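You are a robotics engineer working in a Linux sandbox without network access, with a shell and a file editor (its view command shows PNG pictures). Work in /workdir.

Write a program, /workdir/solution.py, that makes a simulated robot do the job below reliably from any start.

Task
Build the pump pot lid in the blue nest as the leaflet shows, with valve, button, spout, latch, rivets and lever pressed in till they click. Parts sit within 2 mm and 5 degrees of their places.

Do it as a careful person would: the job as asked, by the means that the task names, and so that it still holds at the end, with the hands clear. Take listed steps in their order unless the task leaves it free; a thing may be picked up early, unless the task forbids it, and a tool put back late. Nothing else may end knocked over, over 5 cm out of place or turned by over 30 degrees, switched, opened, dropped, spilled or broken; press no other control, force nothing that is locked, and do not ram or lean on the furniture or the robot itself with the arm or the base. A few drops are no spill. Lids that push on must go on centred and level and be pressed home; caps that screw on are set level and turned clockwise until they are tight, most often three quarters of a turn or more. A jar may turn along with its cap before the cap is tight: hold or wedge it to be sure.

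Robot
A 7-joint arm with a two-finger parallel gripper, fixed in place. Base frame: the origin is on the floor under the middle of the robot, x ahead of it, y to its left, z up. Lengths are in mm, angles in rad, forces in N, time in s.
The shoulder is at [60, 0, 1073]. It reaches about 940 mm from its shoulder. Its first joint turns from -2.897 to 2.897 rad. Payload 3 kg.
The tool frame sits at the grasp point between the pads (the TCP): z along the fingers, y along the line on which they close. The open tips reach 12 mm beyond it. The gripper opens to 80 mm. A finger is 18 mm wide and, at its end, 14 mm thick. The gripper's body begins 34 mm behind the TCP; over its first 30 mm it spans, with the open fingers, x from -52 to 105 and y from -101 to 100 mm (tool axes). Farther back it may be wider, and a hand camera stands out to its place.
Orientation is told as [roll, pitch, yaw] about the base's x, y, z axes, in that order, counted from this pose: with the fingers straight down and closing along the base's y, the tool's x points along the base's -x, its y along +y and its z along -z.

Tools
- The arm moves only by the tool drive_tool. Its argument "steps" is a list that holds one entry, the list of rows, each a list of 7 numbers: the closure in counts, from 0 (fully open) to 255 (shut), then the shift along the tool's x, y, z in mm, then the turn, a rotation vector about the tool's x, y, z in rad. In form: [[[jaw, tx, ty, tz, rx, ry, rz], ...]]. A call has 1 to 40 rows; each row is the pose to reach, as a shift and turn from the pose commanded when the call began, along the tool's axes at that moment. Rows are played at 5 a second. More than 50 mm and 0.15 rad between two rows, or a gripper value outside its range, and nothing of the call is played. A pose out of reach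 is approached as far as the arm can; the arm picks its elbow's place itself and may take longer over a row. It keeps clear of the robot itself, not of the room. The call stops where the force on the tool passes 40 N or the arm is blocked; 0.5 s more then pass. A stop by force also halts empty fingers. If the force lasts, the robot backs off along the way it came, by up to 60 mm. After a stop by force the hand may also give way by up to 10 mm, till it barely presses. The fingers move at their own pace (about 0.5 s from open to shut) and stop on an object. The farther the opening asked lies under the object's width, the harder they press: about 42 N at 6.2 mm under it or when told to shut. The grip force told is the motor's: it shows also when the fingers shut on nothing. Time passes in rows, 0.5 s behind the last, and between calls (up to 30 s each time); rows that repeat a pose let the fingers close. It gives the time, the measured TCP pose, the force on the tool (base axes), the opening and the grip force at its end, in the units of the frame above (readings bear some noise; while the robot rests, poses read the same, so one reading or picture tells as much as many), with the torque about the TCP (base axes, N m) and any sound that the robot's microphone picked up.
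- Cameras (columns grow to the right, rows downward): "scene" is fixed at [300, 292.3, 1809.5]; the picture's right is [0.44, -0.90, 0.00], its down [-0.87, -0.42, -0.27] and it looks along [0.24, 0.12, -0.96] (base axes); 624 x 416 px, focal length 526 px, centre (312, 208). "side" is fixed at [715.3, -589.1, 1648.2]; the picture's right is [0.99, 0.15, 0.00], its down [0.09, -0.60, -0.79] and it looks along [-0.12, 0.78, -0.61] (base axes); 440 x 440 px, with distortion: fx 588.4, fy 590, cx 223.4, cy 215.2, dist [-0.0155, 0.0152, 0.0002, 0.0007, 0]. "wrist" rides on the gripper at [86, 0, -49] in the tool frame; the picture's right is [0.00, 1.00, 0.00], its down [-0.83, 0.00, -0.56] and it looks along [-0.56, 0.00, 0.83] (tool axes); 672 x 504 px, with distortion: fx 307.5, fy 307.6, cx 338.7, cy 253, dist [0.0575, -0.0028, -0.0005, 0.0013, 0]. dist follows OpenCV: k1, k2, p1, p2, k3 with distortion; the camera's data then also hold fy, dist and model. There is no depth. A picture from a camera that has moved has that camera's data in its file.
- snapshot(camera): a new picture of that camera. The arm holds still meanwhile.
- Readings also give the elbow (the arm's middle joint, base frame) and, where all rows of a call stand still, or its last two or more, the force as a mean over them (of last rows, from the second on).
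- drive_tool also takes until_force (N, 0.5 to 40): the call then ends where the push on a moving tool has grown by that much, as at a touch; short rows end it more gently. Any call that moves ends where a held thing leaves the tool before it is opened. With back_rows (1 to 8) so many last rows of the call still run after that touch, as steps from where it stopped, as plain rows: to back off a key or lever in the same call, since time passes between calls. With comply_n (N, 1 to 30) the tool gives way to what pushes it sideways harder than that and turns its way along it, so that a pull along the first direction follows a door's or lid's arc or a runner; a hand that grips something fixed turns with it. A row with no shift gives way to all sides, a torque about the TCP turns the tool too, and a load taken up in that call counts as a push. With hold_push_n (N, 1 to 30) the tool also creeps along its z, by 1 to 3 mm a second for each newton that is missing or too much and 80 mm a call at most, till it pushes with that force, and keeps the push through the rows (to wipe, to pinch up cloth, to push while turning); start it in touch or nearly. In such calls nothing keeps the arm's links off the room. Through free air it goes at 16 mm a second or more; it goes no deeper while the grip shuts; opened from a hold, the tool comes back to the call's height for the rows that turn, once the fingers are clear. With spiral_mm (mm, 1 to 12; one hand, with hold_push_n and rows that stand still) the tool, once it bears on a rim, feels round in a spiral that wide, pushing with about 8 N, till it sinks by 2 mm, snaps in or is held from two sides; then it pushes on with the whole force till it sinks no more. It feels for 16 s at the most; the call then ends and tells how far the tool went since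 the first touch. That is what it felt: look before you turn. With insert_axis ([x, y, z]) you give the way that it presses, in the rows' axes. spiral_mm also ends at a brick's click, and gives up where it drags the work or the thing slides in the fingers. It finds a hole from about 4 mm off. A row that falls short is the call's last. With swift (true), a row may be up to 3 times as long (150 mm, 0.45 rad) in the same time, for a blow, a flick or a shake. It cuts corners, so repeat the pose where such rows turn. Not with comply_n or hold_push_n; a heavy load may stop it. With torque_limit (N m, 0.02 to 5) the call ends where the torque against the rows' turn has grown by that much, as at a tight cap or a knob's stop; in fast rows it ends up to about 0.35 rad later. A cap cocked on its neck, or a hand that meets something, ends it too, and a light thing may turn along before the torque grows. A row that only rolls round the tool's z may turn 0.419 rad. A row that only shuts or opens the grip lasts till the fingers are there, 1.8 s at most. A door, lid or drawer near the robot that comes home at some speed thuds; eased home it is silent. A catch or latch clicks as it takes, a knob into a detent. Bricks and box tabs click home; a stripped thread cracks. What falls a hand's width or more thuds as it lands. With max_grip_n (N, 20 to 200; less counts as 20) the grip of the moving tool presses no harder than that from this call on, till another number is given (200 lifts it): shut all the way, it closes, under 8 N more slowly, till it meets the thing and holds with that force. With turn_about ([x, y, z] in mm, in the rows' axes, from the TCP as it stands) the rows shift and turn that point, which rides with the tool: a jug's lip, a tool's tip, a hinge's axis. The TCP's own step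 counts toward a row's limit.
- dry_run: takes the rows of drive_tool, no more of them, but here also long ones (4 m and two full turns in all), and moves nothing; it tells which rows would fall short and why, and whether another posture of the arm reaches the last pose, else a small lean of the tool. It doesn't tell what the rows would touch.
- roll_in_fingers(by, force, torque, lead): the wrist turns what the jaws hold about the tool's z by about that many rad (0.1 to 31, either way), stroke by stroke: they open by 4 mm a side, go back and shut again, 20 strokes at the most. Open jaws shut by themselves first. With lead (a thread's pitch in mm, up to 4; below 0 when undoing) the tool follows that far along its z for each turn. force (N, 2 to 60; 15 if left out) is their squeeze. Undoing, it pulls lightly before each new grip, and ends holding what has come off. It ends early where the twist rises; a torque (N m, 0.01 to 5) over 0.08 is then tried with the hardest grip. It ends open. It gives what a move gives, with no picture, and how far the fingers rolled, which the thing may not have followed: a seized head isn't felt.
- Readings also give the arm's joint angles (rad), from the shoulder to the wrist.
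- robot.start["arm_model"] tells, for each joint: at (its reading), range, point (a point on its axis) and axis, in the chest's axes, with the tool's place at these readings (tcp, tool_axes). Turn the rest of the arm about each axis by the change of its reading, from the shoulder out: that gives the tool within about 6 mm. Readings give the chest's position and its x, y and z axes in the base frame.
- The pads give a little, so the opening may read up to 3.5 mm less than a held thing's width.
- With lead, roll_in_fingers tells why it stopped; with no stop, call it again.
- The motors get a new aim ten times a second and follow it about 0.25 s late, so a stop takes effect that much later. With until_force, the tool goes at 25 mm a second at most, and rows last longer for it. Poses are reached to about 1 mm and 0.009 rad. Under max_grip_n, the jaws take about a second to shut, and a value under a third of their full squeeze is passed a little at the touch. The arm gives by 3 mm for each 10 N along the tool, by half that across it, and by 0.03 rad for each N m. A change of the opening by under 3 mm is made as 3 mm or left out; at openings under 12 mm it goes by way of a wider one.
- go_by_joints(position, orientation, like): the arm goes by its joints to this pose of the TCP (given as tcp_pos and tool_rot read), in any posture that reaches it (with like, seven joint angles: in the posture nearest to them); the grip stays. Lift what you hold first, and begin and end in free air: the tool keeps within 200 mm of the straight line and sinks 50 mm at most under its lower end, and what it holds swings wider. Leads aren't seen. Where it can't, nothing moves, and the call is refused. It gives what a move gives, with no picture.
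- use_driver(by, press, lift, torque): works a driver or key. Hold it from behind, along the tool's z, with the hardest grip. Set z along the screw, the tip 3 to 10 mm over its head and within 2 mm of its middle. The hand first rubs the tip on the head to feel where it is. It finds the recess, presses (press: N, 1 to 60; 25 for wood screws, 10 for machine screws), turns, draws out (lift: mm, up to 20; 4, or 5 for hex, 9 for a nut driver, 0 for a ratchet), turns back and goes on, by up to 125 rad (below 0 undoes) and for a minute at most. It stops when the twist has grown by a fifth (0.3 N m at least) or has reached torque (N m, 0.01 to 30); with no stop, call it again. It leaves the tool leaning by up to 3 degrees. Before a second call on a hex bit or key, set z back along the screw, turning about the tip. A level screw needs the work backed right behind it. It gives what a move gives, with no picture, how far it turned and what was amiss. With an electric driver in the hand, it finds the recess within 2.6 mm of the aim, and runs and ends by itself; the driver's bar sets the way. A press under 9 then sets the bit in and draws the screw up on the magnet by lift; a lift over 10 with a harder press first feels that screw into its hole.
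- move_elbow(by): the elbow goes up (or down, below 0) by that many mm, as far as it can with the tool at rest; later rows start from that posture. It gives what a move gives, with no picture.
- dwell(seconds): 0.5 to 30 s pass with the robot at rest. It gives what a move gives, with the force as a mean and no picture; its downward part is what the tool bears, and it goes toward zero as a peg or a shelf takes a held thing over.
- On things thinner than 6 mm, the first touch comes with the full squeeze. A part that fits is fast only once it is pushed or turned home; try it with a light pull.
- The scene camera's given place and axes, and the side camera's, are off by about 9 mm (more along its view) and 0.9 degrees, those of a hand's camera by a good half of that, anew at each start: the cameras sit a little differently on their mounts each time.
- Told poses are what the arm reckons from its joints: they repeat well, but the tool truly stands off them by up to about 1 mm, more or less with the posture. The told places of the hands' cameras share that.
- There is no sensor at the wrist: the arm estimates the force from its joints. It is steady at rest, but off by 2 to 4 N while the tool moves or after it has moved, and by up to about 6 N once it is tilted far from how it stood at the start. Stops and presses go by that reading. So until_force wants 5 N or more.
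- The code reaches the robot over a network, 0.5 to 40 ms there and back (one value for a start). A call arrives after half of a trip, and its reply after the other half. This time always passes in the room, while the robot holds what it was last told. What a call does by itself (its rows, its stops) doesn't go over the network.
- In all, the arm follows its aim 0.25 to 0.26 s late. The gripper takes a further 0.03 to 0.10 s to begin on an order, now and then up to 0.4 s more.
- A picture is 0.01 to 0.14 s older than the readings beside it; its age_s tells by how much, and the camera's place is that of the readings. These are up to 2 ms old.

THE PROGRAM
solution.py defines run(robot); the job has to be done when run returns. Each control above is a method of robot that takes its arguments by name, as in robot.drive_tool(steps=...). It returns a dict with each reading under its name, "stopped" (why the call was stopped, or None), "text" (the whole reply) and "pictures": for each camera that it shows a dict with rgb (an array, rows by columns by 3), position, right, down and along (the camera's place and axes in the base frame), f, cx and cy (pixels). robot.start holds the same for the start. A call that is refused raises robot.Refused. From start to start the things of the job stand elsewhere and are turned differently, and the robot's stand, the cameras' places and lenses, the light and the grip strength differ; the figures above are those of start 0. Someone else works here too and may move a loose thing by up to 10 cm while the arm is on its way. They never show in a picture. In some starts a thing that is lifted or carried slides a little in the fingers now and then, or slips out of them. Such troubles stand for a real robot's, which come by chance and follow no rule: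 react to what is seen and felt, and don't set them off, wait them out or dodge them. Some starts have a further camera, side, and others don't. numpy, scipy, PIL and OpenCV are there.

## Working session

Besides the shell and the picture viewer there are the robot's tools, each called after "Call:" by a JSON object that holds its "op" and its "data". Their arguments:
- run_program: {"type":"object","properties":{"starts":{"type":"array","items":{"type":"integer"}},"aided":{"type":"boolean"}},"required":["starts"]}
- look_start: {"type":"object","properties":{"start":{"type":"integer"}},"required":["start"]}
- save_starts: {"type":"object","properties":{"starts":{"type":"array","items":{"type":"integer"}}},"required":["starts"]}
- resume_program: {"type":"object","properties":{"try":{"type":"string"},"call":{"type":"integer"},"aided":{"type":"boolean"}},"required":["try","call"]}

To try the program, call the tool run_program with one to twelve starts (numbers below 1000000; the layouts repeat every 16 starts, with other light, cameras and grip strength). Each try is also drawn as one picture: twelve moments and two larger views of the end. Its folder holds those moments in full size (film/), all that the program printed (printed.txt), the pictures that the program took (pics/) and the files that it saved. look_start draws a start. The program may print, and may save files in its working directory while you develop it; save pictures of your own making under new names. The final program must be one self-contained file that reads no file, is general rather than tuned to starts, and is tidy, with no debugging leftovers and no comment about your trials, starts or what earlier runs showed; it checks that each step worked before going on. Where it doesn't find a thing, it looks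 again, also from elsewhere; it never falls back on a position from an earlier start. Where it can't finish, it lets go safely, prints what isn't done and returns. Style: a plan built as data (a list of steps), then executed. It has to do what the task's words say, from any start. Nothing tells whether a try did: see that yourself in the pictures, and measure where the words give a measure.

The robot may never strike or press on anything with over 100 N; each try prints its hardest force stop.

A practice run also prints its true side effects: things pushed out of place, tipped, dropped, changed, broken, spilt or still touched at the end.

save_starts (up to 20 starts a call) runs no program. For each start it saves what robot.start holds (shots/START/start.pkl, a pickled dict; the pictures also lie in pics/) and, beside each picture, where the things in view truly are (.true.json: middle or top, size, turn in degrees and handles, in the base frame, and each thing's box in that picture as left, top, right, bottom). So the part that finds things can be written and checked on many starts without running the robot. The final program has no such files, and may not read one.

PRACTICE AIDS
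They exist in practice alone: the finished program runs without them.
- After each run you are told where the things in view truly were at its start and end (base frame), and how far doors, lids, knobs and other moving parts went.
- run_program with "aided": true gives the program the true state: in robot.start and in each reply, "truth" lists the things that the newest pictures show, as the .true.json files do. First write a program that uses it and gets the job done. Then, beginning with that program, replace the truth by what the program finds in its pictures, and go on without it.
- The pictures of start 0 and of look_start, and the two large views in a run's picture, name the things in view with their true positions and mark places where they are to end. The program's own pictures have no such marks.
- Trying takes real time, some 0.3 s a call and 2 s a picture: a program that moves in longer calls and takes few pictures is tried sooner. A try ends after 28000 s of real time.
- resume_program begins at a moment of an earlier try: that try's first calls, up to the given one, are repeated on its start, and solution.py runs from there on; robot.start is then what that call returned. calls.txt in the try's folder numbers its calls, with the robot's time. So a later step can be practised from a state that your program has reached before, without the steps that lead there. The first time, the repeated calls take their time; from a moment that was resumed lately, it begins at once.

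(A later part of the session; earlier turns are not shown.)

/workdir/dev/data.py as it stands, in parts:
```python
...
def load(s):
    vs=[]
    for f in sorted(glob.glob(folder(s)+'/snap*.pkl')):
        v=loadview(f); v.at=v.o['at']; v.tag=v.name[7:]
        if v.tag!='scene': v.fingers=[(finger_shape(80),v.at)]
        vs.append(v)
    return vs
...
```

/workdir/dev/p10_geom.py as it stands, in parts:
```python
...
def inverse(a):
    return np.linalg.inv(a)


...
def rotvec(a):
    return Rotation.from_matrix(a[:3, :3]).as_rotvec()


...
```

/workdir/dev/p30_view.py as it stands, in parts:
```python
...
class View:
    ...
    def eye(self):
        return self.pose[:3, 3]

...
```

```bash
cd /workdir/dev; cat p50_arm.py p60_bench.py
```

```text
# ---------------------------------------------------------------------------
# The arm
# ---------------------------------------------------------------------------

FINGERS_DOWN = np.diag([-1.0, 1.0, -1.0, 1.0])
FULL_OPENING = 80.0
TIP = 12.0


LOG = []  #dbg
KNOWN = ("t", "tcp_pos", "tool_rot", "wrist_force", "wrist_torque", "gripper_width", "gripper_force", "joint angles", "elbow", "joints allow a turn about the tool's z of", "chest position", "chest axes")  #dbg
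class Trouble(Exception):
    """A step did not go as it should."""


def tool_pose(place, yaw, lean=0.0):
    """Fingers down at this yaw; a lean above 0 lifts the side of the camera."""
    return level(*place, yaw) @ turn(Y * lean) @ FINGERS_DOWN


@functools.cache
def finger_shape(opening):
    shape = Shape(blur=0.7)
    for half, inner, outer, z0, z1 in ((9, 0, 14, -6, TIP), (9.5, 7, 21, -14, -6), (10.5, 12, 27, -24, -14),
                                       (10.5, 2, 27, -38, -24)):
        for side in (-1, 1):
            shape.box(-half, half, *sorted((side * (opening / 2 + inner), side * (opening / 2 + outer))), z0, z1)
    return shape


@functools.cache
def finger_points(opening):
    """Points on the fingers: close together at the tips, wider apart behind them."""
    shape = finger_shape(opening)
    return np.vstack(list(shape.skins(3.6))[:2] + list(shape.skins(7.0))[2:])


def make_hand_body():
    shape = Shape().box(-22, 22, -101, 101, -50, -35).box(-32, 32, -102, 102, -100, -50)
    shape.box(-52, -22, -24, 24, -85, -44).box(74, 97, -22, 22, -76, -44).box(32, 105, -22, 22, -90, -62)
    return shape.tube(46, -165, -100).box(30, 85, -75, 75, -160, -108).tube(62, -280, -165)


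HAND_BODY = make_hand_body().skin(8.0)


class Kinematics:
    """The arm's joints, to foresee whether a pose is in easy reach and where the wrist then is."""

    def __init__(self, start):
        model = start["arm_model"]
        chest = pose(np.array(start["chest axes"], float).T, start["chest position"])
        self.home = np.array(model["at"])
        self.low, self.high = np.array(model["range"]).T
        self.points = apply(chest, model["point"])
        self.axes = unit(np.array(model["axis"]) @ chest[:3, :3].T)
        self.tool = chest @ pose(Rotation.from_matrix(np.array(model["tool_axes"]).T).as_matrix(), model["tcp"])
        self.shoulder = self.points[0]

    def forward(self, joints):
        chain, points, axes = np.eye(4), [], []
        for point, axis, angle in zip(self.points, self.axes, joints - self.home):
            points.append(chain[:3, :3] @ point + chain[:3, 3])
            axes.append(chain[:3, :3] @ axis)
            rotation = cv2.Rodrigues(axis * angle)[0]
            chain = chain @ pose(rotation, point - rotation @ point)
        return chain @ self.tool, np.array(points), np.array(axes)

    def split(self, tool):
        """The tool's swing away from straight down, and its yaw within the turn that the wrist allows."""
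        swing = align(-Z, tool[:3, 2])
        yaw = bearing(-(swing[:3, :3].T @ tool[:3, 0]))
        middle = bearing(tool[:3, 3] - self.shoulder) + math.pi / 4
        return rotvec(swing), middle + wrap(yaw - middle)

    def posture(self, tool):
        """How far the nearest joint is from its limit with the elbow up (rad), and the wrist's middle."""
        heading = bearing(tool[:3, 3] - self.shoulder)
        joints = np.array([heading, 0.4, 0.0, 2.0, 0.0, 0.8, heading - self.split(tool)[1]])
        for _ in range(25):
            reached, points, axes = self.forward(joints)
            error = np.r_[(tool[:3, 3] - reached[:3, 3]) / 300, cv2.Rodrigues(tool[:3, :3] @ reached[:3, :3].T)[0][:, 0]]
            if norm(error) < 0.003:
                elbow_bend = joints[3] - 0.55
                return min(np.minimum(joints - self.low, self.high - joints).min(), elbow_bend), points[5]
            free = [0, 1, 3, 4, 5, 6]
            slopes = np.c_[np.cross(axes, reached[:3, 3] - points) / 300, axes].T[:, free]
            step = np.linalg.solve(slopes.T @ slopes + 0.002 * np.eye(6), slopes.T @ error)
            joints[free] += step * min(1.0, 0.5 / norm(step))
        return -1.0, tool[:3, 3]


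class Arm:
    """Moves the tool. Every call starts from the measured pose, so small errors don't add up."""

    def __init__(self, robot):
        self.robot = robot
        self.model = Kinematics(robot.start)
        self.jaw = self.counts(robot.start["gripper_width"])
        self.bias = np.zeros(3)
        self.clicks = 0
        self._read(robot.start)

    @staticmethod
    def counts(opening):
        return float(np.clip(round(255 * (1 - opening / FULL_OPENING)), 0, 255))

    def _read(self, reply):
        self.told = pose(Rotation.from_euler("xyz", reply["tool_rot"]).as_matrix(), reply["tcp_pos"]) @ FINGERS_DOWN
        self.force = np.array(reply["wrist_force"], float)
        self.opening = float(reply["gripper_width"])
        self.stopped = bool(reply["stopped"])
        self.fell_short = "out of reach" in reply["text"]
        self.clicks += "click" in reply["text"].replace(str(reply["stopped"]), "")
        self.reply = reply  #dbg
        LOG.append((reply["t"], np.round(self.at[:3, 3], 1), reply["wrist_force"], self.opening, [l for l in reply["text"].splitlines() if l.split(":")[0] not in KNOWN]))  #dbg

    @property
    def at(self):
        """The tool's pose as the hand's camera tells it."""
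        return shift(self.bias) @ self.told

    @property
    def yaw(self):
        return self.model.split(self.at)[1]

    def rows(self, poses):
        local = [inverse(self.at) @ goal for goal in poses]
        return [[[self.jaw, *map(float, step[:3, 3]), *map(float, rotvec(step))] for step in local]]

    def play(self, poses, **options):
        self._read(self.robot.drive_tool(steps=self.rows(poses), **options))

    def between(self, a, b, step=45.0, angle=0.13):
        """Poses on the straight way from a to b, the wrist turning the way that its range allows."""
        (swing_a, yaw_a), (swing_b, yaw_b) = self.model.split(a), self.model.split(b)
        turned = math.hypot(yaw_b - yaw_a, norm(swing_b - swing_a)) * 1.1
        count = int(max(1, math.ceil(norm(b[:3, 3] - a[:3, 3]) / step), math.ceil(turned / angle)))
        return [shift(a[:3, 3] + share * (b[:3, 3] - a[:3, 3])) @ turn(swing_a + share * (swing_b - swing_a))
                @ tool_pose((0, 0, 0), yaw_a + share * (yaw_b - yaw_a)) for share in np.arange(1, count + 1) / count]

    def route(self, goals, step=45.0):
        poses = [self.at]
        for goal in goals:
            poses += self.between(poses[-1], goal, step)
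        return poses[1:]

    def move(self, *goals, step=45.0, opening=None, **options):
        """Goes through the goals; True unless it was stopped or fell short."""
        if opening is not None:
            self.jaw = self.counts(opening)
        poses = self.route(goals, step)
        while poses:
            count, turned, last = 0, 0.0, self.at
            while count < min(len(poses), 40) and turned < 2.8:
                turned += norm(rotvec(inverse(last) @ poses[count]))
                last, count = poses[count], count + 1
            self.play(poses[:count], **options)
            if self.stopped or self.fell_short:
                return False
            poses = poses[count:] and self.between(self.at, poses[count], step) + poses[count + 1:]
        return True

    def set_jaws(self, opening, **options):
        self.jaw = self.counts(opening)
        self.play([self.at], **options)


# ---------------------------------------------------------------------------
# What is known of the bench, and finding things on it
# ---------------------------------------------------------------------------

WORK_AREA = ((-560, 560), (-280, 360))
CELL = 2.5
REACH = 900
NEST_ROOM = 160
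SURE, LIKELY = 0.68, 0.4
BOLD = ("red", "yellow", "green")


class Thing:
    """A part at a place, with the pictures that show it there."""

    def __init__(self, part, where, views=(), score=1.0):
        self.part, self.pose, self.views, self.score = part, where, list(views), score

    @property
    def middle(self):
        return apply(self.pose, self.part.middle)

    @property
    def skin(self):
        return apply(self.pose, self.part.skin)

    def distance(self, points):
        return self.part.shape.distance(apply(inverse(self.pose), points))


def disc(radius):
    return cv2.getStructuringElement(cv2.MORPH_ELLIPSE, (2 * int(radius / CELL) + 1,) * 2)


def peaks(image, apart, least, count):
    image, found = image.copy(), []
    while len(found) < count and image.max() > least:
        row, column = np.unravel_index(image.argmax(), image.shape)
        found.append((row, column))
        cv2.circle(image, (int(column), int(row)), int(apart), 0.0, -1)
    return found


class Bench:
    """The fixtures (jig and rack) and the parts, in the base frame."""

    def __init__(self, jig, shoulder):
        self.jig, self.rack = Thing(JIG, jig), None
        self.fixtures, self.parts = [self.jig], []
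        self.top = jig[2, 3]
        xs, ys = np.meshgrid(*(np.arange(low, high, CELL) for low, high in WORK_AREA))
        self.grid = apply(jig, np.stack([xs, ys, 0 * xs], -1))
        self.distance = np.linalg.norm((self.grid - shoulder)[..., :2], axis=-1)
        self.area = self.distance < REACH
        self.room = self.foreign = np.zeros(xs.shape, np.float32)

    @property
    def things(self):
        return self.fixtures + self.parts

    def solids(self, *but):
        return [(thing.part.shape, thing.pose) for thing in self.things if thing not in but]

    def height(self, points):
        """The height of the bench, the jig or the rack under each point."""
        return self.top + np.max([thing.part.shape.height(apply(inverse(thing.pose), points))
                                  for thing in self.fixtures], 0)

    def cells(self, points):
        local = apply(inverse(self.jig.pose), points)
        return tuple(np.clip((local[..., axis] - WORK_AREA[axis][0]) / CELL, 0, size - 1).astype(int)
                     for axis, size in zip((1, 0), self.area.shape))

    def plan_of(self, views, colour, lift, others):
        """For each view, how much of this colour it shows over each cell, and how well it sees the cell."""
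        surface = self.grid + Z * np.asarray(lift)[..., None]
        shares, weights = [], []
        for view in views:
            pixels = view.project(surface)
            steepness = (unit(view.eye - surface)[..., 2]).astype(np.float32)
            shares.append(view.sample(pixels, colour_share(view.rgb, colour)))
            weights.append(view.sample(pixels, view.uncovered(others)) * view.within(pixels, 2) * steepness ** 3)
        return np.array(shares), np.array(weights)

    def chart(self, views):
        """Notes where the bench is bare, and how high the things that are no part of the job may be."""
        shares, weights = self.plan_of(views, "bench", 0.0, self.solids())
        bare = cv2.medianBlur(((shares > 0.5) & (weights > 0.05)).any(0).astype(np.uint8), 5)
        unseen = (weights < 0.05).all(0)
        for thing in self.things:
            spot = cv2.fillConvexPoly(0 * bare, cv2.convexHull(np.array(self.cells(thing.skin)[::-1], np.int32).T), 1)
            bare |= cv2.dilate(spot, disc(8)) | cv2.dilate(spot, disc(90)) & unseen
        _, labels = cv2.connectedComponents(cv2.morphologyEx(bare, cv2.MORPH_OPEN, disc(5)))
        row, column = self.cells(self.jig.middle)
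        bare = cv2.morphologyEx((labels == labels[row, column]).astype(np.uint8), cv2.MORPH_CLOSE, disc(5))
        depth = cv2.distanceTransform(1 - bare, cv2.DIST_L2, 5) * CELL
        beyond = np.pad((depth > 85)[1:-1, 1:-1], 1, constant_values=True).astype(np.uint8)
        for _ in range(int(125 / CELL)):
            beyond = cv2.dilate(beyond, np.ones((3, 3))) & (1 - bare)
        self.area = (cv2.dilate(beyond, disc(3)) == 0) & (self.distance < REACH)
        self.room = cv2.distanceTransform(np.pad(bare, 1), cv2.DIST_L2, 5)[1:-1, 1:-1] * CELL
        over_bench = cv2.dilate(cv2.erode(bare, disc(25)), np.ones((2 * len(bare) - 1, 1)), anchor=(0, 2 * len(bare) - 2))
        self.foreign = np.where((bare == 0) & (over_bench > 0), np.minimum(15 + 1.6 * depth, 300), 0).astype(np.float32)

    def good_views(self, views, part, place, others, count):
        """The views that show this place best."""
        ring = place + np.vstack([circle_points(0.5 * part.radius, 0, 6), np.zeros(3)])
        merits = [view.open_to(ring, view.in_the_way(others, place, part.radius)).mean() ** 3 * unit(view.eye - place)[2] / norm(view.eye - place)
                  for view in views]
        return [views[k] for k in np.argsort(merits)[::-1][:count] if merits[k] > 1e-4]

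    def gap(self, part, where):
        """How far the part is off the nearest top; below 0 if it is sunk into one."""
        skin = apply(where, part.skin)
        if part.pegged and where[2, 2] > 0.95:
            skin = skin[part.skin[:, 2] >= 0]
        return float(np.min([skin[:, 2] - self.top, *(thing.distance(skin) for thing in self.fixtures)]))

    def settle(self, views, part, guess, others):
        """The guess fitted to the views: resting flat if that suits them, else leaning."""
        def judged(where, factor):
            score = agreement(views, part, where, others) * factor
            return Thing(part, where, views, score * (1 - 0.5 * ramp(abs(self.gap(part, where)), 2.0, 5.0)))

        flat = judged(fit(views, part, guess, (5, 5, 0.8, 0.01, 0.01, 0.2), others, (4, 3, 2)), 1.0)
        on_fixture = (self.height(apply(guess, part.skin)) > self.top + 5).any()
        if len(views) < 2 or not on_fixture or flat.score < 0.25:
            return flat
        leaning = judged(fit(views, part, guess, (5, 5, 5, 0.3, 0.3, 0.3), others, (6, 4, 3, 2, 2)), 0.94)
        return max(flat, leaning, key=lambda thing: thing.score)

    def examine(self, views, part, place, radius, others):
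        """The best way in which the part could lie, stand or lean near this place."""
        floor = np.r_[place[:2], self.height(place)]
        views = self.good_views(views, part, floor + Z * apply(part.rests[0], part.middle)[2], others, 3)
        in_rack = part.pegged and self.rack is not None and self.rack.distance(floor[None] - Z)[0] < 0
        rounds = [part.resting_poses(floor, in_rack)]
        if norm((place - self.jig.pose[:3, 3])[:2]) < 20 and part.radius < 25:
            middle = np.r_[floor[:2], self.top + 19]
            rounds.append([shift(middle) @ turn(polar(0.45, angle)) @ shift(-apply(flat, part.middle)) @ flat
                           for flat in rounds[0] for angle in np.arange(6) * math.tau / 6])
        found = []
        for guesses in rounds if views else ():
            matches = match(views[0], part, guesses, radius, others, 3 + len(guesses) // 200)
            found += [self.settle(views, part, guess, others) for merit, guess in matches
                      if merit > max(0.1, 0.7 * matches[0][0])]
        return max(found, key=lambda thing: thing.score, default=None)

    def likely_places(self, views, part):
        """Places over the bare bench that show the part's colour; a bold colour counts on the fixtures too."""
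        colour = part.paint[0][0]
        bold = colour in BOLD
        others = self.solids(*self.fixtures) if bold else self.solids()
        lift = apply(part.rests[0], part.middle)[2] + (self.height(self.grid) - self.top if bold else 0.0)
        shares, weights = self.plan_of(views, colour, lift, others)
        amount = ((shares * weights).sum(0) / (weights.sum(0) + 0.05) * self.area).astype(np.float32)
        size = part.radius / CELL
        blobs = cv2.GaussianBlur(amount, (0, 0), 0.5 * size) - 0.8 * cv2.GaussianBlur(amount, (0, 0), 1.2 * size)
        return [self.grid[cell] for cell in peaks(blobs * self.area, 1.2 * size, 0.02, 12)]

    def fixture_places(self, views, part):
        """Places on the jig and the rack with edges that they don't have of their own."""
        relief = self.height(self.grid) - self.top
        surface = self.grid + Z * (relief + 4)[..., None]
        busy, seen = np.zeros((2, *self.area.shape), np.float32)
        for view in views:
            mask = view.uncovered(self.solids(*self.fixtures))
            for thing in self.fixtures:
                for pixel in view.project(apply(thing.pose, thing.part.shape.contour(
                        apply(inverse(thing.pose), view.eye))[:, :3])):
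                    cv2.circle(mask, (int(pixel[0]), int(pixel[1])), 4, 0.0, -1)
            pixels = view.project(surface)
            weight = view.sample(pixels, mask) * view.within(pixels) * unit(view.eye - surface)[..., 2] ** 4
            busy += weight * view.sample(pixels, edge_maps(view.tone).max(0))
            seen += weight
        near = cv2.dilate((relief > 5).astype(np.uint8), disc(4))
        busy = cv2.GaussianBlur(busy / (seen + 0.3) * near, (0, 0), 0.35 * part.radius / CELL)
        return [self.grid[cell] for cell in peaks(busy * near, part.radius / CELL, 0.02, 24)]

    def overlaps(self, thing):
        return any((other.distance(thing.skin) < -1.5).mean() > 0.05 or norm(other.middle - thing.middle) < 8
                   for other in self.parts if other is not thing)

    def find(self, views, part, count=1):
        """Adds up to so many of this part that aren't known yet, and returns them."""
        found, doubtful = [], []
        for places_of in (self.likely_places, self.fixture_places)[:2 if part.paint[0][0] not in BOLD and part.radius < 40 else 1]:
            for place in places_of(views, part) if len(found) < count else ():
                thing = self.examine(views, part, place, 0.5 * part.radius + 5, self.solids())
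                if thing is None or thing.score < LIKELY or self.overlaps(thing):
                    continue
                if thing.score < SURE:
                    doubtful.append(thing)
                    continue
                self.parts.append(thing)
                found.append(thing)
                if len(found) == count:
                    break
        for thing in sorted(doubtful, key=lambda thing: -thing.score):
            if len(found) < count and not self.overlaps(thing):
                self.parts.append(thing)
                found.append(thing)
        return found
```

```bash
cd /workdir/dev; cat p70_plan.py; cat data.py devlib.py m7.py d1.py build.sh
```

```text
# ---------------------------------------------------------------------------
# Choosing how to hold a part and where to set it down
# ---------------------------------------------------------------------------

JAW_GAP = 3.2
PAD_SPOTS = np.array([(x, 0.0, z) for x in np.arange(-9, 9.1, 1.5) for z in np.arange(-4, 14.1, 1.0)])


def patch(a, b, c=None):
    """Points on the line from a to b, or on the rectangle that c adds to it."""
    points = line_points(a, b, 6 if c is not None else 12)
    return points if c is None else np.vstack([points + step for step in line_points(a, c, 5) - a])


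def across(diameter, z0, z1):
    return Y, diameter, patch((0, 0, z0), (0, 0, z1)), 0.0


def wall(degrees):
    out = polar(1, math.radians(degrees))
    return out, 3.0, patch(50.3 * out + 44 * Z, 50.3 * out + 57 * Z), 0.0


# For each part: the closing direction, the width, where the pads may bear (halfway between them), and a surcharge.
GRIPS = {
    HOUSING: [wall(0), wall(120), wall(240)],
    VALVE: [across(18, 1, 11)],
    SPRING: [across(33, 16, 31)],
    BELLOWS: [across(56, 26, 39)],
    BUTTON: [across(50, 4, 18)],
    COVER: [(polar(1, angle), 58.8, patch(14 * Z, 28 * Z), 0.0) for angle in np.arange(8) * math.pi / 8],
    RIVET: [across(13, 0.5, 8.2), (Z, 24.2, patch((-1.5, -1.5, -2), (1.5, -1.5, -2), (-1.5, 1.5, -2)), 0.8)],
    LEVER: [(Y, 29.7, patch((0, -7.35, 1.5), (0, -7.35, 10)), 0.0), (X, 15, patch((0, 0, 1), (0, 0, 12)), 0.3)],
    LATCH: [(X, 23.2, patch((0, -1.5, 1), (0, 10, 1), (0, -1.5, 11.5)), 0.0),
            (Y, 13.1, patch((-8, 4.15, 1), (8, 4.15, 1), (-8, 4.15, 11.5)), 0.2),
            (X, 19.8, patch((0, -2, -24), (0, -2, -12), (0, 2, -24)), 0.8),
            (Z, 39.5, patch((-8, -2, -7.25), (8, -2, -7.25), (-8, 2, -7.25)), 0.9)],
    SPOUT: [(X, 22, patch((0, -1, 1), (0, 16, 1), (0, -1, 11)), 0.0),
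            (Y, 33, patch((-5, 7.5, 1), (5, 7.5, 1), (-5, 7.5, 11)), 0.1),
            *((Z, 12, patch((5.5 * side, 1, 6), (5.5 * side, 15, 6), (10.5 * side, 1, 6)), 0.7) for side in (-1, 1))],
}


class Hold:
    """One direction of the fingers on a part, with the spots of the pads that may bear on it."""

    def __init__(self, closing, approach, width, bearing_points, surcharge):
        centre = bearing_points.mean(0)
        self.tool = pose(np.array([np.cross(closing, approach), closing, approach]).T, centre)
        self.width, self.opening = width, max(width + 2 * JAW_GAP, 14.0)
        on_pad = apply(inverse(self.tool), bearing_points)[None] + PAD_SPOTS[:, None]
        cover = (ramp(np.abs(on_pad[..., 0]), 9.0, 6.0) * ramp(np.abs(on_pad[..., 2] - 3.0), 8.8, 6.0)).mean(1)
        enough = cover > 0.33
        self.spots = PAD_SPOTS[enough]
        self.costs = surcharge + 2.0 * (1 - cover[enough]) ** 2 + 0.002 * ((self.spots - 3 * Z) ** 2).sum(1)


@functools.cache
def holds_of(part):
    holds = []
    for closing, *details in GRIPS[part]:
        first = -Z if abs(closing[2]) < 0.5 else X
        for angle in np.radians(np.arange(0, 360, 5)):
            holds += [Hold(side * closing, apply(turn(closing * angle), first), *details) for side in (-1, 1)]
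    return holds


def alike(part, where):
    """The poses that look the same as this one; a round part that lies gets its y level."""
    if not part.round:
        return [where]
    if abs(where[2, 2]) > 0.8:
        return [where @ turn(Z * angle) for angle in np.arange(18) * math.tau / 18]
    return [where @ turn(Z * bearing(-where[2, :2]))]


class Terrain:
    """Heights of everything on the bench, at 1 mm, widened by margins for the fingers and for the hand."""

    def __init__(self, bench, things):
        self.to_map = shift(-WORK_AREA[0][0], -WORK_AREA[1][0]) @ inverse(bench.jig.pose)
        heights = cv2.resize(bench.foreign, None, fx=CELL, fy=CELL)
        self.columns, self.rows = heights.shape[::-1]
        for thing in things:
            points = apply(self.to_map @ thing.pose, thing.part.crust)
            np.maximum.at(heights.reshape(-1), self.cells(points), points[:, 2].astype(np.float32))
        self.tight, self.easy, self.wide = (cv2.dilate(heights, disc(margin * CELL)).ravel() for margin in (1, 3, 7))

    def cells(self, points):
        return (np.clip(points[..., 1], 0, self.rows - 1).astype(int) * self.columns
                + np.clip(points[..., 0], 0, self.columns - 1).astype(int))

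    def clearance(self, heights, tool, points, spots=np.zeros((1, 3))):
        """How high the tool's points stay over the heights, with the tool set back by each of the spots."""
        frame = self.to_map @ tool
        points = apply(frame, points)[None] - (spots @ frame[:3, :3].T)[:, None]
        return (points[..., 2] - heights[self.cells(points)]).min(1)

    def hand_clearance(self, tool, opening):
        return min(self.clearance(self.wide, tool, points)[0] for points in (HAND_BODY, finger_points(opening)))


class Berth:
    """A place for a part. Over entry mm its peg is still out of the hole; it may be let go up to slack mm short."""

    def __init__(self, where, base=None, entry=0.0, slack=0.0):
        self.pose, self.base, self.entry, self.slack = where, base, entry, slack


@dataclasses.dataclass
class Move:
    cost: float
    hold: Hold
    tool: np.ndarray
    source: np.ndarray
    berth: Berth
    target: np.ndarray
    short: float


class Planner:
    """Plans the next move of one thing."""

    def __init__(self, bench, arm, thing):
        self.bench, self.arm, self.thing, self.part = bench, arm, thing, thing.part
        self.terrain = Terrain(bench, [other for other in bench.things if other is not thing])
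        self.memory = {}

    def end_costs(self, hold, where, slack):
        """For each spot of the hold, what it costs to have the part in the fingers there, and how short it stays."""
        key = (hold, where.tobytes(), slack)
        if key not in self.memory:
            self.memory[key] = self._end_costs(hold, where @ hold.tool, slack)
        return self.memory[key]

    def _end_costs(self, hold, tool, slack):
        terrain, never = self.terrain, (np.full(len(hold.spots), np.inf), np.zeros(len(hold.spots)))
        fingers = np.vstack([finger_points(hold.opening), finger_points(hold.width)])
        tips = terrain.clearance(terrain.tight, tool, fingers, hold.spots)
        usual = hold.spots[np.argmin(hold.costs + 10 * (tips + slack < 1.0))]
        hand = (terrain.clearance(terrain.wide, tool, HAND_BODY, usual[None]) - (hold.spots - usual) @ tool[2, :3])
        short = np.clip(np.maximum(1.8 - tips, 8.0 - hand), 0.0, slack)
        free = (tips + short >= 1.0) & (hand + short >= 4.0)
        if not free.any():
            return never
        margin, wrist = self.arm.model.posture(tool)
        if margin < 0.1 or terrain.clearance(terrain.wide, shift(wrist), circle_points(50, -55))[0] < 10:
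            return never
        margin = min(margin, self.arm.model.posture(shift(0, 0, 120) @ tool)[0] + 0.05)
        roomy = terrain.clearance(terrain.easy, tool, fingers, hold.spots) + short >= 0.5
        costs = (0.06 * short + 0.5 * ~roomy + 0.4 * ramp(tips + short, 1.8, 1.0) + 0.5 * ramp(hand + short, 12.0, 4.0)
                 + 1.5 * ramp(margin, 0.5, 0.1) ** 2 + 0.03 * abs(self.arm.model.split(tool)[1] - self.arm.yaw))
        return np.where(free & (margin >= 0.1), costs, np.inf), short

    def own_room(self, hold, where):
        """Which spots let the open fingers come down on the part without meeting it."""
        tool = where @ hold.tool
        points = apply(inverse(tool), apply(where, self.part.skin))
        rises = np.array([0, 5, 10, 16, 24])[:, None, None] * tool[2, :3]
        points = (points[None] - rises).reshape(-1, 3)
        points = points[(np.abs(points[:, 1]) > hold.opening / 2 - 1.2) & (np.abs(points[:, 0]) < 22)]
        deep = apply(inverse(tool), apply(where, self.part.skin))[:, 2].min() + hold.spots[:, 2] > -30
        if len(points) == 0:
            return deep
        moved = (points[None] + hold.spots[:, None]).reshape(-1, 3)
        return deep & (finger_shape(hold.opening).distance(moved).reshape(len(hold.spots), -1).min(1) > 1.0)

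    def move_between(self, source, berths):
        """The best single move from the source pose to one of the berths, or None."""
        sources = [(None, where) for where in alike(self.part, source)]
        targets = [(berth, where) for berth in berths for where in alike(self.part, berth.pose)]
        options = []
        for hold in holds_of(self.part):
            ends = [[(berth, where) for berth, where in poses
                     if where[2, :3] @ hold.tool[:3, 2] < -0.42 and abs(where[2, :3] @ hold.tool[:3, 1]) < 0.55]
                    for poses in (sources, targets)]
            if all(ends):
                leans = [min(1 + where[2, :3] @ hold.tool[:3, 2] + 2 * (where[2, :3] @ hold.tool[:3, 1]) ** 2
                             for _, where in end) for end in ends]
                options.append((3.0 * sum(leans), hold, *ends))
        best = None
        for lean_cost, hold, starts, stops in sorted(options, key=lambda option: option[0] + option[1].costs.min()):
            if best is not None and lean_cost + hold.costs.min() > best.cost - 0.1:
                break
            taking = np.array([self.end_costs(hold, where, 0.0)[0] for _, where in starts])
            if np.isinf(taking).all():
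                continue
            giving, short = np.array([self.end_costs(hold, where, berth.slack) for berth, where in stops]).swapaxes(0, 1)
            total = lean_cost + hold.costs + taking.min(0) + giving.min(0)
            if np.isfinite(total).any():
                total[~self.own_room(hold, starts[0][1])] = np.inf
            spot = total.argmin()
            if total[spot] < (np.inf if best is None else best.cost):
                start, stop = taking[:, spot].argmin(), giving[:, spot].argmin()
                best = Move(total[spot], hold, hold.tool @ shift(-hold.spots[spot]), starts[start][1], *stops[stop],
                            short[stop, spot])
        return best

    def free_places(self):
        """Bare places on the bench, away from the jig, the handiest first."""
        bench = self.bench
        heights = cv2.resize(self.terrain.tight.reshape(self.terrain.rows, -1), bench.room.shape[::-1])
        room = np.minimum(bench.room, cv2.distanceTransform((heights < 2).astype(np.uint8), cv2.DIST_L2, 5) * CELL)
        from_nest = np.linalg.norm(bench.grid - bench.jig.pose[:3, 3], axis=-1)
        merit = (np.minimum(room - self.part.radius, 70) - 0.25 * np.abs(bench.distance - 560)
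                 - 0.03 * np.linalg.norm(bench.grid - self.thing.middle, axis=-1) + 200)
        merit[(room < self.part.radius + 22) | (from_nest < NEST_ROOM + 10) | (bench.distance > 760)] = 0
        return [bench.grid[cell] for cell in peaks(merit, 70 / CELL, 0, 4)]

    def move_aside(self, goals):
        """A move to a bare place from which one of the goals can be reached."""
        best, least = None, np.inf
        rests = sorted(self.part.rests, key=lambda rest: -rest[2, :3] @ self.thing.pose[2, :3])
        for place, rest in itertools.product(self.free_places(), rests):
            yaws = [0.0] if self.part.round and abs(rest[2, 2]) > 0.9 else np.arange(12) * math.tau / 12
            for where in (level(*place, yaw) @ rest for yaw in yaws):
                move = self.move_between(self.thing.pose, [Berth(where, slack=1.0)])
                onward = move and move.cost < least and self.move_between(where, goals)
                if onward and move.cost + onward.cost < least:
                    best, least = move, move.cost + onward.cost
            if best is not None:
                break
        return best
from devlib import *
from m7 import bench
import time,sys
def folder(s): return f'/workdir/runs/{"006" if s<8 else "007"}_start{s}'
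def load(s):
    vs=[]
    for f in sorted(glob.glob(folder(s)+'/snap*.pkl')):
        v=loadview(f); v.at=v.o['at']; v.tag=v.name[7:]
        if v.tag!='scene': v.fingers=[(finger_shape(80),v.at)]
        vs.append(v)
    return vs
NAMES=dict(housing=HOUSING,spring=SPRING,bellows=BELLOWS,cover=COVER,valve=VALVE,button=BUTTON,spout=SPOUT,latch=LATCH,rivet=RIVET,lever=LEVER)
def truths(s):
    out=[]
    for t in pickle.load(open(folder(s)+'/truth.pkl','rb')):
        n=t['name'].split()[-1]
        if n in NAMES: out.append((NAMES[n],np.array(t['centre'],float),t))
    return out
np.set_printoptions(suppress=True,linewidth=200)
def loadcal(s):
    vs=[v for v in load(s) if v.tag!='scene']; mount,jig,rack=pickle.load(open(f'/workdir/dev/cal{s}.pkl','rb'))
    for v in vs: v.pose=v.told@mount
    jig=level(*jig[:3,3],bearing(jig[:3,0])); rack=level(*rack[:3,3],bearing(rack[:3,0]))
    return vs,jig,rack
def nearest_views(vs,c,n):
    ok=[v for v in vs if v.open_to(c[None],v.fingers)[0] and v.within(v.project(c),30)]
    return sorted(ok,key=lambda v:norm(v.eye-c)+.3*norm(v.project(c)-v.centre))[:n]
import glob,pickle,os
for _f in sorted(glob.glob('/workdir/dev/p[0-9][0-9]_*.py')):
    exec(compile(open(_f).read(),_f,'exec'))
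def loadview(f,mount=None):
    o=pickle.load(open(f,'rb')); v=View(list(o['pictures'].values())[0],mount); v.o=o; v.name=os.path.basename(f)[:-4]; return v
def overlay(v,items,centre=None,half=80,scale=4,gamma=.7,flip=True):
    if centre is None: centre=v.project(items[0][1][:3,3])
    cx,cy=int(centre[0]),int(centre[1])
    im=(255*(v.rgb/255)**gamma).astype(np.uint8)[:,:,::-1]
    M=np.array([[scale,0,(half-cx)*scale],[0,scale,(half-cy)*scale]],float)
    im=cv2.warpAffine(im,M,(int(2*half*scale),int(2*half*scale)),flags=cv2.INTER_CUBIC)
    for it in items:
        rows=v.visible(it[0],it[1],list(it[2] if len(it)>2 else ())+v.fingers)
        for p in v.project(apply(it[1],rows[:,:3])):
            q=(M[:,:2]@p+M[:,2])*16
            cv2.circle(im,(int(q[0]),int(q[1])),16,(255,0,255),-1,cv2.LINE_AA,4)
    im=np.ascontiguousarray(im[::-1,::-1]) if flip else im
    cv2.putText(im,getattr(v,'name',''),(3,13),0,.45,(0,255,255),1)
    return im
def grid(ims,cols,out='/tmp/a.png'):
    ims=list(ims)
    while len(ims)%cols: ims.append(ims[0]*0)
    cv2.imwrite(out,np.vstack([np.hstack(ims[i:i+cols]) for i in range(0,len(ims),cols)]))
def rect(v,frame,half,pitch,gamma=.7,tick=10):
    xs,ys=(np.arange(-h,h+pitch/2,pitch) for h in half); g=np.stack([*np.meshgrid(xs,ys),np.zeros((len(ys),len(xs)))],-1); im=v.sample(v.project(apply(frame,g)),v.rgb)
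    im=np.ascontiguousarray((255*(im/255)**gamma).astype(np.uint8)[::-1,:,::-1])
    for x in range(-int(half[0]//tick)*tick,int(half[0])+1,tick):
        for y in range(-int(half[1]//tick)*tick,int(half[1])+1,tick):
            cv2.drawMarker(im,(int(round((x+half[0])/pitch)),int(round((half[1]-y)/pitch))),(0,255,255) if x and y else (0,0,255),cv2.MARKER_CROSS,5)
    return im
def measure(views,build,p0,free,reaches=(8,5,3,2,2),mountfree=True,jitter=.25,verbose=True):
    """build(p, view) -> list of (shape, pose). p includes m0..m5"""
    p=dict(p0); nv=len(views); J=np.zeros((nv,6))
    names=list(free)+(['m%d'%i for i in range(6)] if mountfree else [])
    def cam(p,v,j): return nudge(v.told,j*np.r_[1,1,1,.002,.002,.002])@shift(p['m0'],p['m1'],p['m2'])@turn([p['m3'],p['m4'],p['m5']])
    for reach in reaches:
        obs=[]
        for k,v in enumerate(views):
            v.pose=cam(p,v,J[k]); items=build(p,v); ob=[]
            for i,(s,T) in enumerate(items):
                rows,idx=v.visible(s,T,[it for j,it in enumerate(items) if j!=i and not getattr(it[0],'ghost',0)])
                if len(rows)==0: ob.append(None); continue
                px,n=v.trace(rows,T); off,w=v.find_edges(px,n,rows[:,6],reach)
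                ob.append((idx,px+off[:,None]*n,n,w))
            obs.append(ob)
        def one(q,k,j):
            v=views[k]; c=cam(q,v,j); r=[]
            for (s,T),ob in zip(build(q,v),obs[k]):
                if ob is None: continue
                rows=s.contour(apply(inverse(T),c[:3,3]))[ob[0]]
                r.append(((v.project(apply(T,rows[:,:3]),c)-ob[1])*ob[2]).sum(1)*np.sqrt(ob[3]))
            return np.concatenate(r) if r else np.zeros(0)
        for it in range(3):
            nn=len(names); H=np.zeros((nn+6*nv,)*2); g=np.zeros(nn+6*nv); rs=[]
            for k in range(nv):
                r=one(p,k,J[k]); rs.append(r); A=np.zeros((len(r),nn+6*nv))
                for i,nm in enumerate(names):
                    q=dict(p); q[nm]+=1e-4; A[:,i]=(one(q,k,J[k])-r)/1e-4
                if jitter:
                  for i in range(6):
                    j=J[k].copy(); j[i]+=1e-4; A[:,nn+6*k+i]=(one(p,k,j)-r)/1e-4
                w=1/(1+(r/(.2*reach))**2)/1.5**2
                H+=A.T@(A*w[:,None]); g+=A.T@(w*r)
            jj=1/max(jitter,1e-3)**2
            H[nn:,nn:]+=np.eye(6*nv)*jj; g[nn:]+=J.ravel()*jj
            H[:nn,:nn]+=np.eye(nn)*.02
            d=-np.linalg.solve(H,g)
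            for i,nm in enumerate(names): p[nm]+=d[i]
            J+=d[nn:].reshape(nv,6)
    for k,v in enumerate(views): v.pose=cam(p,v,J[k])
    sd=np.sqrt(np.diag(np.linalg.inv(H)))
    if verbose:
        print('med|r|',np.round([np.median(abs(r[r!=0])) for r in rs if (r!=0).any()],2),'jitter rms',np.round(J.std(0),2))
        print(', '.join(f'{n}={p[n]:.{4 if sd[i]<.02 and abs(p[n])<4 else 2}f}±{sd[i]:.1g}' for i,n in enumerate(names)))
    return p
from devlib import *
import json
def truth(s):
    seen={}
    for c in ['scene','side','wrist']:
        for t in json.load(open(f'/workdir/shots/{s}/pics/000_{c}.true.json'))['things']:
            seen[(t['name'],tuple(t['centre']))]=t
    return list(seen.values())
def bench(s):
    v=[t for t in truth(s) if 'valve' in t['name']][0]
    return level(*v['centre'][:2],750,np.radians(v['yaw']))@shift(77-241.7,-18.2+100.5)
if __name__=='__main__':
    ims=[]
    for s in range(16):
        d=pickle.load(open(f'../shots/{s}/start.pkl','rb')); v=View(d['pictures']['scene']); B=bench(s)
        im=rect(v,B@shift(-60,30),(640,360),2.7,.8,100); cv2.putText(im,str(s),(3,18),0,.6,(0,255,255),2); ims.append(im)
        P=np.array([apply(inverse(B),t['centre']) for t in truth(s) if 'leaflet' not in t['name'] and 'box' not in t['name']])
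        print(s,'nest',np.round(B[:2,3]),'robot',np.round(apply(inverse(B),[60,0,0])[:2]),'range',np.round(P.min(0)[:2]),np.round(P.max(0)[:2]))
    grid(ims,4)
from data import *
from multiprocessing import Pool
def one(s):
    vs,jig,rack=loadcal(s); views=[v for v in vs if v.tag in('cal','sur','rack')]; t=time.time()
    b=Bench(jig,np.array([60,0,1073.])); b.chart(views); r,=b.find(views,RACK); b.parts.remove(r); b.fixtures.append(r); b.rack=r; print(s,round(r.score,2),np.round(difference(r.pose,rack),2)); txt=[]; tr=truths(s)
    for part,n in ((COVER,1),(HOUSING,1),(BELLOWS,1),(BUTTON,1),(LATCH,1),(LEVER,1),(VALVE,1),(SPRING,1),(SPOUT,1),(RIVET,3)):
        f=b.find(views,part,n)
        for th in f:
            sk=th.skin; e=min(norm(c-th.middle) for p,c,_ in tr if p is part)
            txt.append(f'{part.name[:3]} {th.score:.2f}'+(f' E{e:.0f}' if e>3 else ''))
        if len(f)<n: txt.append('MISSING '+part.name)
    b.chart(views)
    im=np.dstack([b.area*80,np.minimum(b.room*3,255),np.minimum(b.foreign*2,255)]).astype(np.uint8)
    for th in b.things: im[b.cells(th.skin)]=255
    pickle.dump(([(th.part.name,th.pose) for th in b.things[2:]],b.room,b.foreign),open(f'found{s}.pkl','wb'))
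    return ' | '.join(txt)+f' {time.time()-t:.0f}s',np.ascontiguousarray(im[::-1])
if __name__=='__main__':
    S=[int(a) for a in sys.argv[1:]] or range(16)
    R=Pool(2).map(one,S)
    for s,r in zip(S,R): print(s,r[0])
    grid([r[1] for r in R],4)
#!/bin/bash
# usage: build.sh tail.py
cd /workdir/dev
cat p[0-9][0-9]_*.py "$@" > ../solution.py
python -c "compile(open('/workdir/solution.py').read(),'s','exec')" && wc -l ../solution.py
```

View /workdir/start0/pics/000_scene.png

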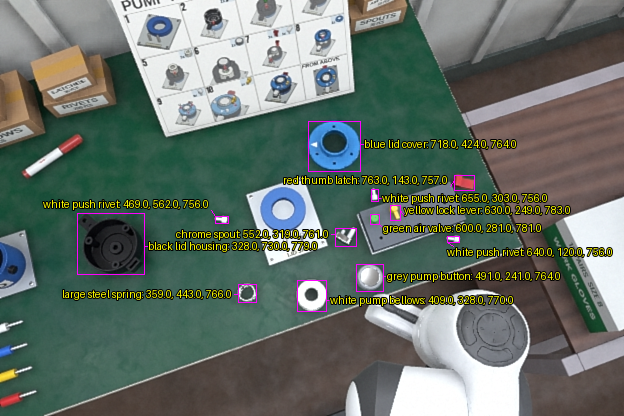

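```bash
cd /workdir/dev; cat tail_collect.py; cat c1.py; ls ../runs; cat ../runs/006_start0/printed.txt | head -30
```

```text
import pickle, time
def run(robot):
    arm = Arm(robot)
    cam = inverse(arm.at) @ View(robot.start["pictures"]["wrist"]).told
    v = View(robot.start["pictures"]["scene"])
    share=cv2.GaussianBlur(colour_share(v.rgb,'blue'),(0,0),1)
    n,lab,st,cen=cv2.connectedComponentsWithStats((share>.5).astype(np.uint8))
    res=[]
    for k in range(1,n):
        c=v.on_level(cen[k],750+NEST_TOP)[0]; area=st[k,4]*(norm(c-v.eye)/v.focal[0])**2
        if not 2000<area<9000: continue
        for g,px in match(v,JIG,[level(c[0],c[1],750,a) for a in np.arange(72)*math.tau/72],20,keep=2):
            m=apply(g,JIG.middle); g=shift(v.on_level(px,m[2])[0]-m)@g
            T=fit([v],JIG,g,[20,20,10,.005,.005,.2],reaches=(3,2,2)); res.append((agreement([v],JIG,T),T))
    J = max(res, key=lambda r: r[0])[1]
    J = level(J[0,3],J[1,3],750,bearing(J[:3,0]))
    count=[0]
    def snap(tag,camera='wrist'):
        o=robot.snapshot(camera=camera); o['arm']={k:v for k,v in arm.reply.items() if k not in('pictures','truth')}; o['at']=arm.at; o['J']=J
        pickle.dump(o,open(f'snap{count[0]:03d}{tag}.pkl','wb')); count[0]+=1
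        return o
    def look(target,dist,yaws,leans,tag):
        heading=bearing(target-arm.model.shoulder); best=None
        for dy in yaws:
            for lean in leans:
                T=tool_pose((0,0,0),heading+dy,lean); T=shift(target-apply(T@cam,Z*dist))@T
                m,_=arm.model.posture(T)
                low=apply(inverse(J)@T,HAND_BODY)
                if m>.2 and T[2,3]>750+85 and (low[:,2]-1.5*(low[:,1]-170)).min()>0 and low[:,2].min()>75:
                    best=T; break
            if best is not None: break
        if best is None: print('no view',tag); return
        ok=arm.move(best); arm.play([best])
        d=difference(arm.at,best)
        if not ok or norm(d[:3])>2: print(tag,ok,np.round(d,3))
        return snap(tag)
    snap('first')
    nest=apply(J,(0,-20,15))
    seen={}
    def note(o):
        if o:
            for t in o.get('truth',[]): seen[(t['name'],tuple(t['centre']))]=t
    note(robot.start)
    note(look(apply(J,(250,-40,0)),340,[0,-.5,-1,-1.4],[.55,.4,.25],'sur'))
    note(look(nest,230,[-1.5,-1.2],[.55,.3],'cal'))
    note(look(nest,230,[0],[0.,-.2],'cal'))
    note(look(apply(J,(-280,-20,0)),340,[0,.5,1,1.4],[.55,.4,.25],'sur'))
    note(look(nest,230,[1.5,1.8],[0.,.3],'cal'))
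    note(look(nest,230,[3.0,2.7],[.6,.4],'cal'))
    note(look(apply(J,(-150,0,0)),340,[3.0,2.7],[.6,.4],'sur'))
    snap('scene','scene')
    note(look(apply(J,(200,0,0)),340,[3.0,2.7],[.6,.4],'sur'))
    note(look(apply(J,(241,-100,30)),200,[3.0,2.7],[.3,.5],'rack'))
    things=[t for t in seen.values() if any(k in t['name'] for k in('rivet','spout','latch','housing','cover','spring','bellows','button')) and 'box' not in t['name']]
    pickle.dump(list(seen.values()),open('truth.pkl','wb'))
    things.sort(key=lambda t:-apply(inverse(J),t['centre'])[0])
    for t in things:
        c=np.array(t['centre'],float)
        look(c,185,[2.4,2.0,2.8,1.5],[.4,.2,.6,0],t['name'].split()[-1])
        if t['tilt']>10 and (abs(t['tilt']-90)>4 or t['foot_top_z'][0]>753):
            look(c,185,[0.6,0.2,1.],[.3,.1,0],t['name'].split()[-1])
    print('t',arm.reply['t'],'heard',arm.heard)
from data import *
def calibrate(views, jig, rack, mount, reaches):
    def unpack(s):
        j=nudge(jig,s[6:12]); r=nudge(nudge(rack,np.r_[s[12:15],0,0,s[15]]),np.r_[0,0,s[8],s[9],s[10],0])
        return mount@nudge(np.eye(4),s[:6]), j, r
    def sights(s):
        m,j,r=unpack(s)
        return [(v,v.told@m,p.shape,w,()) for v in views for p,w in ((JIG,j),(RACK,r))]
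    out=unpack(adjust(sights,[6,6,6,.01,.01,.01,10,10,10,.003,.003,.05,10,10,2,.05],reaches))
    for v in views: v.pose=v.told@out[0]
    return out
for s in range(16):
    t=time.time(); vs=load(s); J=vs[0].o['J']; cal=[v for v in vs if v.tag=='cal']
    A=[];b=[]; ag=[]
    for v in cal:
        g,px=match(v,JIG,[J],35,keep=1)[0]
        T=fit([v],JIG,slid(v,JIG,g,px),[10,10,10,.01,.01,.05],reaches=(6,4,2,2)); ag.append(agreement([v],JIG,T))
        A.append(np.c_[np.eye(3),-v.told[:3,:3]]); b.append(T[:3,3])
    x=np.linalg.lstsq(np.vstack(A+[np.c_[np.zeros((3,3)),np.eye(3)*.1]]),np.r_[np.concatenate(b),0,0,0],rcond=None)[0]
    mount=shift(x[3:]); jig=level(*x[:3],bearing(T[:3,0])); rack=jig@shift(241.7,-100.5)
    mount,jig,_=calibrate(cal,jig,rack@shift(5000,0,0),mount,(5,3,2))
    rack=jig@shift(241.7,-100.5)
    use=[v for v in vs if v.tag in('cal','sur','rack')]
    mount,jig,rack=calibrate(use,jig,rack,mount,(4,3,2,2))
    for v in vs: v.pose=v.told@mount
    print(s,np.round(ag,2),'mount',np.round(mount[:3,3],1),np.round(rotvec(mount),4),'jig',np.round(difference(jig,bench(s)),3),'rack',np.round(apply(inverse(jig),rack[:3,3]),1),round(time.time()-t,1))
    d=np.array([difference(fit([v],JIG,jig,[2,2,2,.002,.002,.01],reaches=(2,2)),jig)[:3] for v in vs[1:] if v.tag!='scene' and len(v.visible(JIG.shape,jig)[0])>200])
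    print('     single-view rms',np.round(np.sqrt((d**2).mean(0)),2),'max',np.round(abs(d).max(0),2))
    pickle.dump((mount,jig,rack),open(f'cal{s}.pkl','wb'))
002_start2
003_start0
004_start7
005_start0
006_start0
006_start1
006_start2
006_start3
006_start4
006_start5
006_start6
006_start7
007_start10
007_start11
007_start12
007_start13
007_start14
007_start15
007_start8
007_start9
t 52.8 heard 
```

```bash
cd /workdir/dev; export OMP_NUM_THREADS=1; cat > k1.py <<'E'
from data import *
for s in range(16):
    vs=[v for v in load(s) if v.tag not in('scene',)]
    A=np.vstack([np.c_[np.eye(3),v.at[:3,:3]] for v in vs]); b=np.concatenate([v.told[:3,3]-v.at[:3,3] for v in vs])
    x=np.linalg.lstsq(A,b,rcond=None)[0]
    R=np.array([rotvec(inverse(v.at)@v.told) for v in vs])
    print(s,np.round(x,2),np.round((A@x-b).std(),2),np.round(R.mean(0),4),np.round(R.std(0),4))
print(vs[3].o['arm']['tool_rot'],vs[3].o['pictures']['wrist']['right'],vs[3].o['pictures']['wrist']['position'])
print(vs[3].o['arm']['text'])
E
python k1.py
```

```text
0 [ -0.31  -0.99   0.03  86.04  -0.04 -48.99] 0.18 [-0.468  -0.4684  1.5194] [0.001  0.0013 0.0008]
1 [ -0.5   -1.08   0.17  85.92  -0.01 -48.8 ] 0.14 [-0.4683 -0.4684  1.5211] [0.0009 0.0008 0.0007]
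2 [ -0.55  -1.1    0.    85.95   0.01 -49.03] 0.16 [-0.4671 -0.4681  1.5195] [0.0012 0.0008 0.0006]
3 [  0.89  -0.38   0.1   85.9   -0.   -48.81] 0.14 [-0.4682 -0.4676  1.5188] [0.0008 0.0009 0.0006]
4 [ -0.12  -0.77  -0.35  86.1   -0.02 -49.29] 0.16 [-0.4679 -0.4678  1.5193] [0.0008 0.0006 0.0007]
5 [  0.43  -1.17  -0.21  86.02  -0.04 -49.16] 0.14 [-0.4669 -0.4684  1.519 ] [0.0018 0.0015 0.0009]
6 [  0.73  -0.2   -0.18  86.08  -0.04 -49.07] 0.17 [-0.4678 -0.4676  1.5194] [0.0008 0.0007 0.0007]
7 [ -0.92   0.59  -0.02  86.02  -0.05 -48.91] 0.13 [-0.4676 -0.4673  1.5206] [0.0009 0.0012 0.0006]
8 [ -0.64   0.81   0.19  85.9    0.05 -48.73] 0.13 [-0.4682 -0.4677  1.5185] [0.001  0.001  0.0006]
9 [ -0.22   0.67   0.11  85.95   0.02 -48.88] 0.14 [-0.4674 -0.4683  1.5202] [0.0017 0.0011 0.0008]
10 [ -0.69   0.55   0.25  85.93   0.02 -48.65] 0.15 [-0.4682 -0.4683  1.52  ] [0.0011 0.0008 0.0007]
11 [ -0.81   0.38   0.49  85.92  -0.02 -48.45] 0.16 [-0.4683 -0.4683  1.5202] [0.001  0.0009 0.0008]
12 [ -1.09   0.32   0.31  85.84  -0.02 -48.68] 0.13 [-0.4675 -0.4677  1.5177] [0.0006 0.0008 0.0007]
13 [ -0.25  -0.77   0.03  85.94  -0.06 -48.92] 0.14 [-0.4675 -0.4672  1.5187] [0.0008 0.0009 0.0006]
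14 [  0.05  -1.03   0.17  86.79   0.09 -48.2 ] 0.15 [-0.4679 -0.4683  1.5206] [0.0008 0.0008 0.0007]
15 [ -0.32  -0.76   0.04  85.99  -0.03 -48.91] 0.15 [-0.4681 -0.4675  1.5202] [0.0006 0.0009 0.0008]
[-0.001, -0.002, 0.918] [-0.7946  0.6073 -0.0019] [343.1 373.1 954.5]
t: 11.2
tcp_pos: [395.8, 442.3, 905.9]
tool_rot: [-0.001, -0.002, 0.918]
wrist_force: [0.2, 0.5, 1.4]
wrist_torque: [-0.04, 0.08, -0.04]
gripper_width: 80.0
gripper_force: 0.0
joint angles: [0.935, 0.257, -0.014, 2.201, 0.003, 0.682, 0.002]
elbow: [156.0, 127.8, 1358.1]
joints allow a turn about the tool's z of: [2.793, -4.363]
chest position: [0.1, 0.2, 1073.1]
chest axes: [[1.0, 0.0, 0.0], [0.0, 1.0, 0.0], [0.0, 0.0, 1.0]]
```

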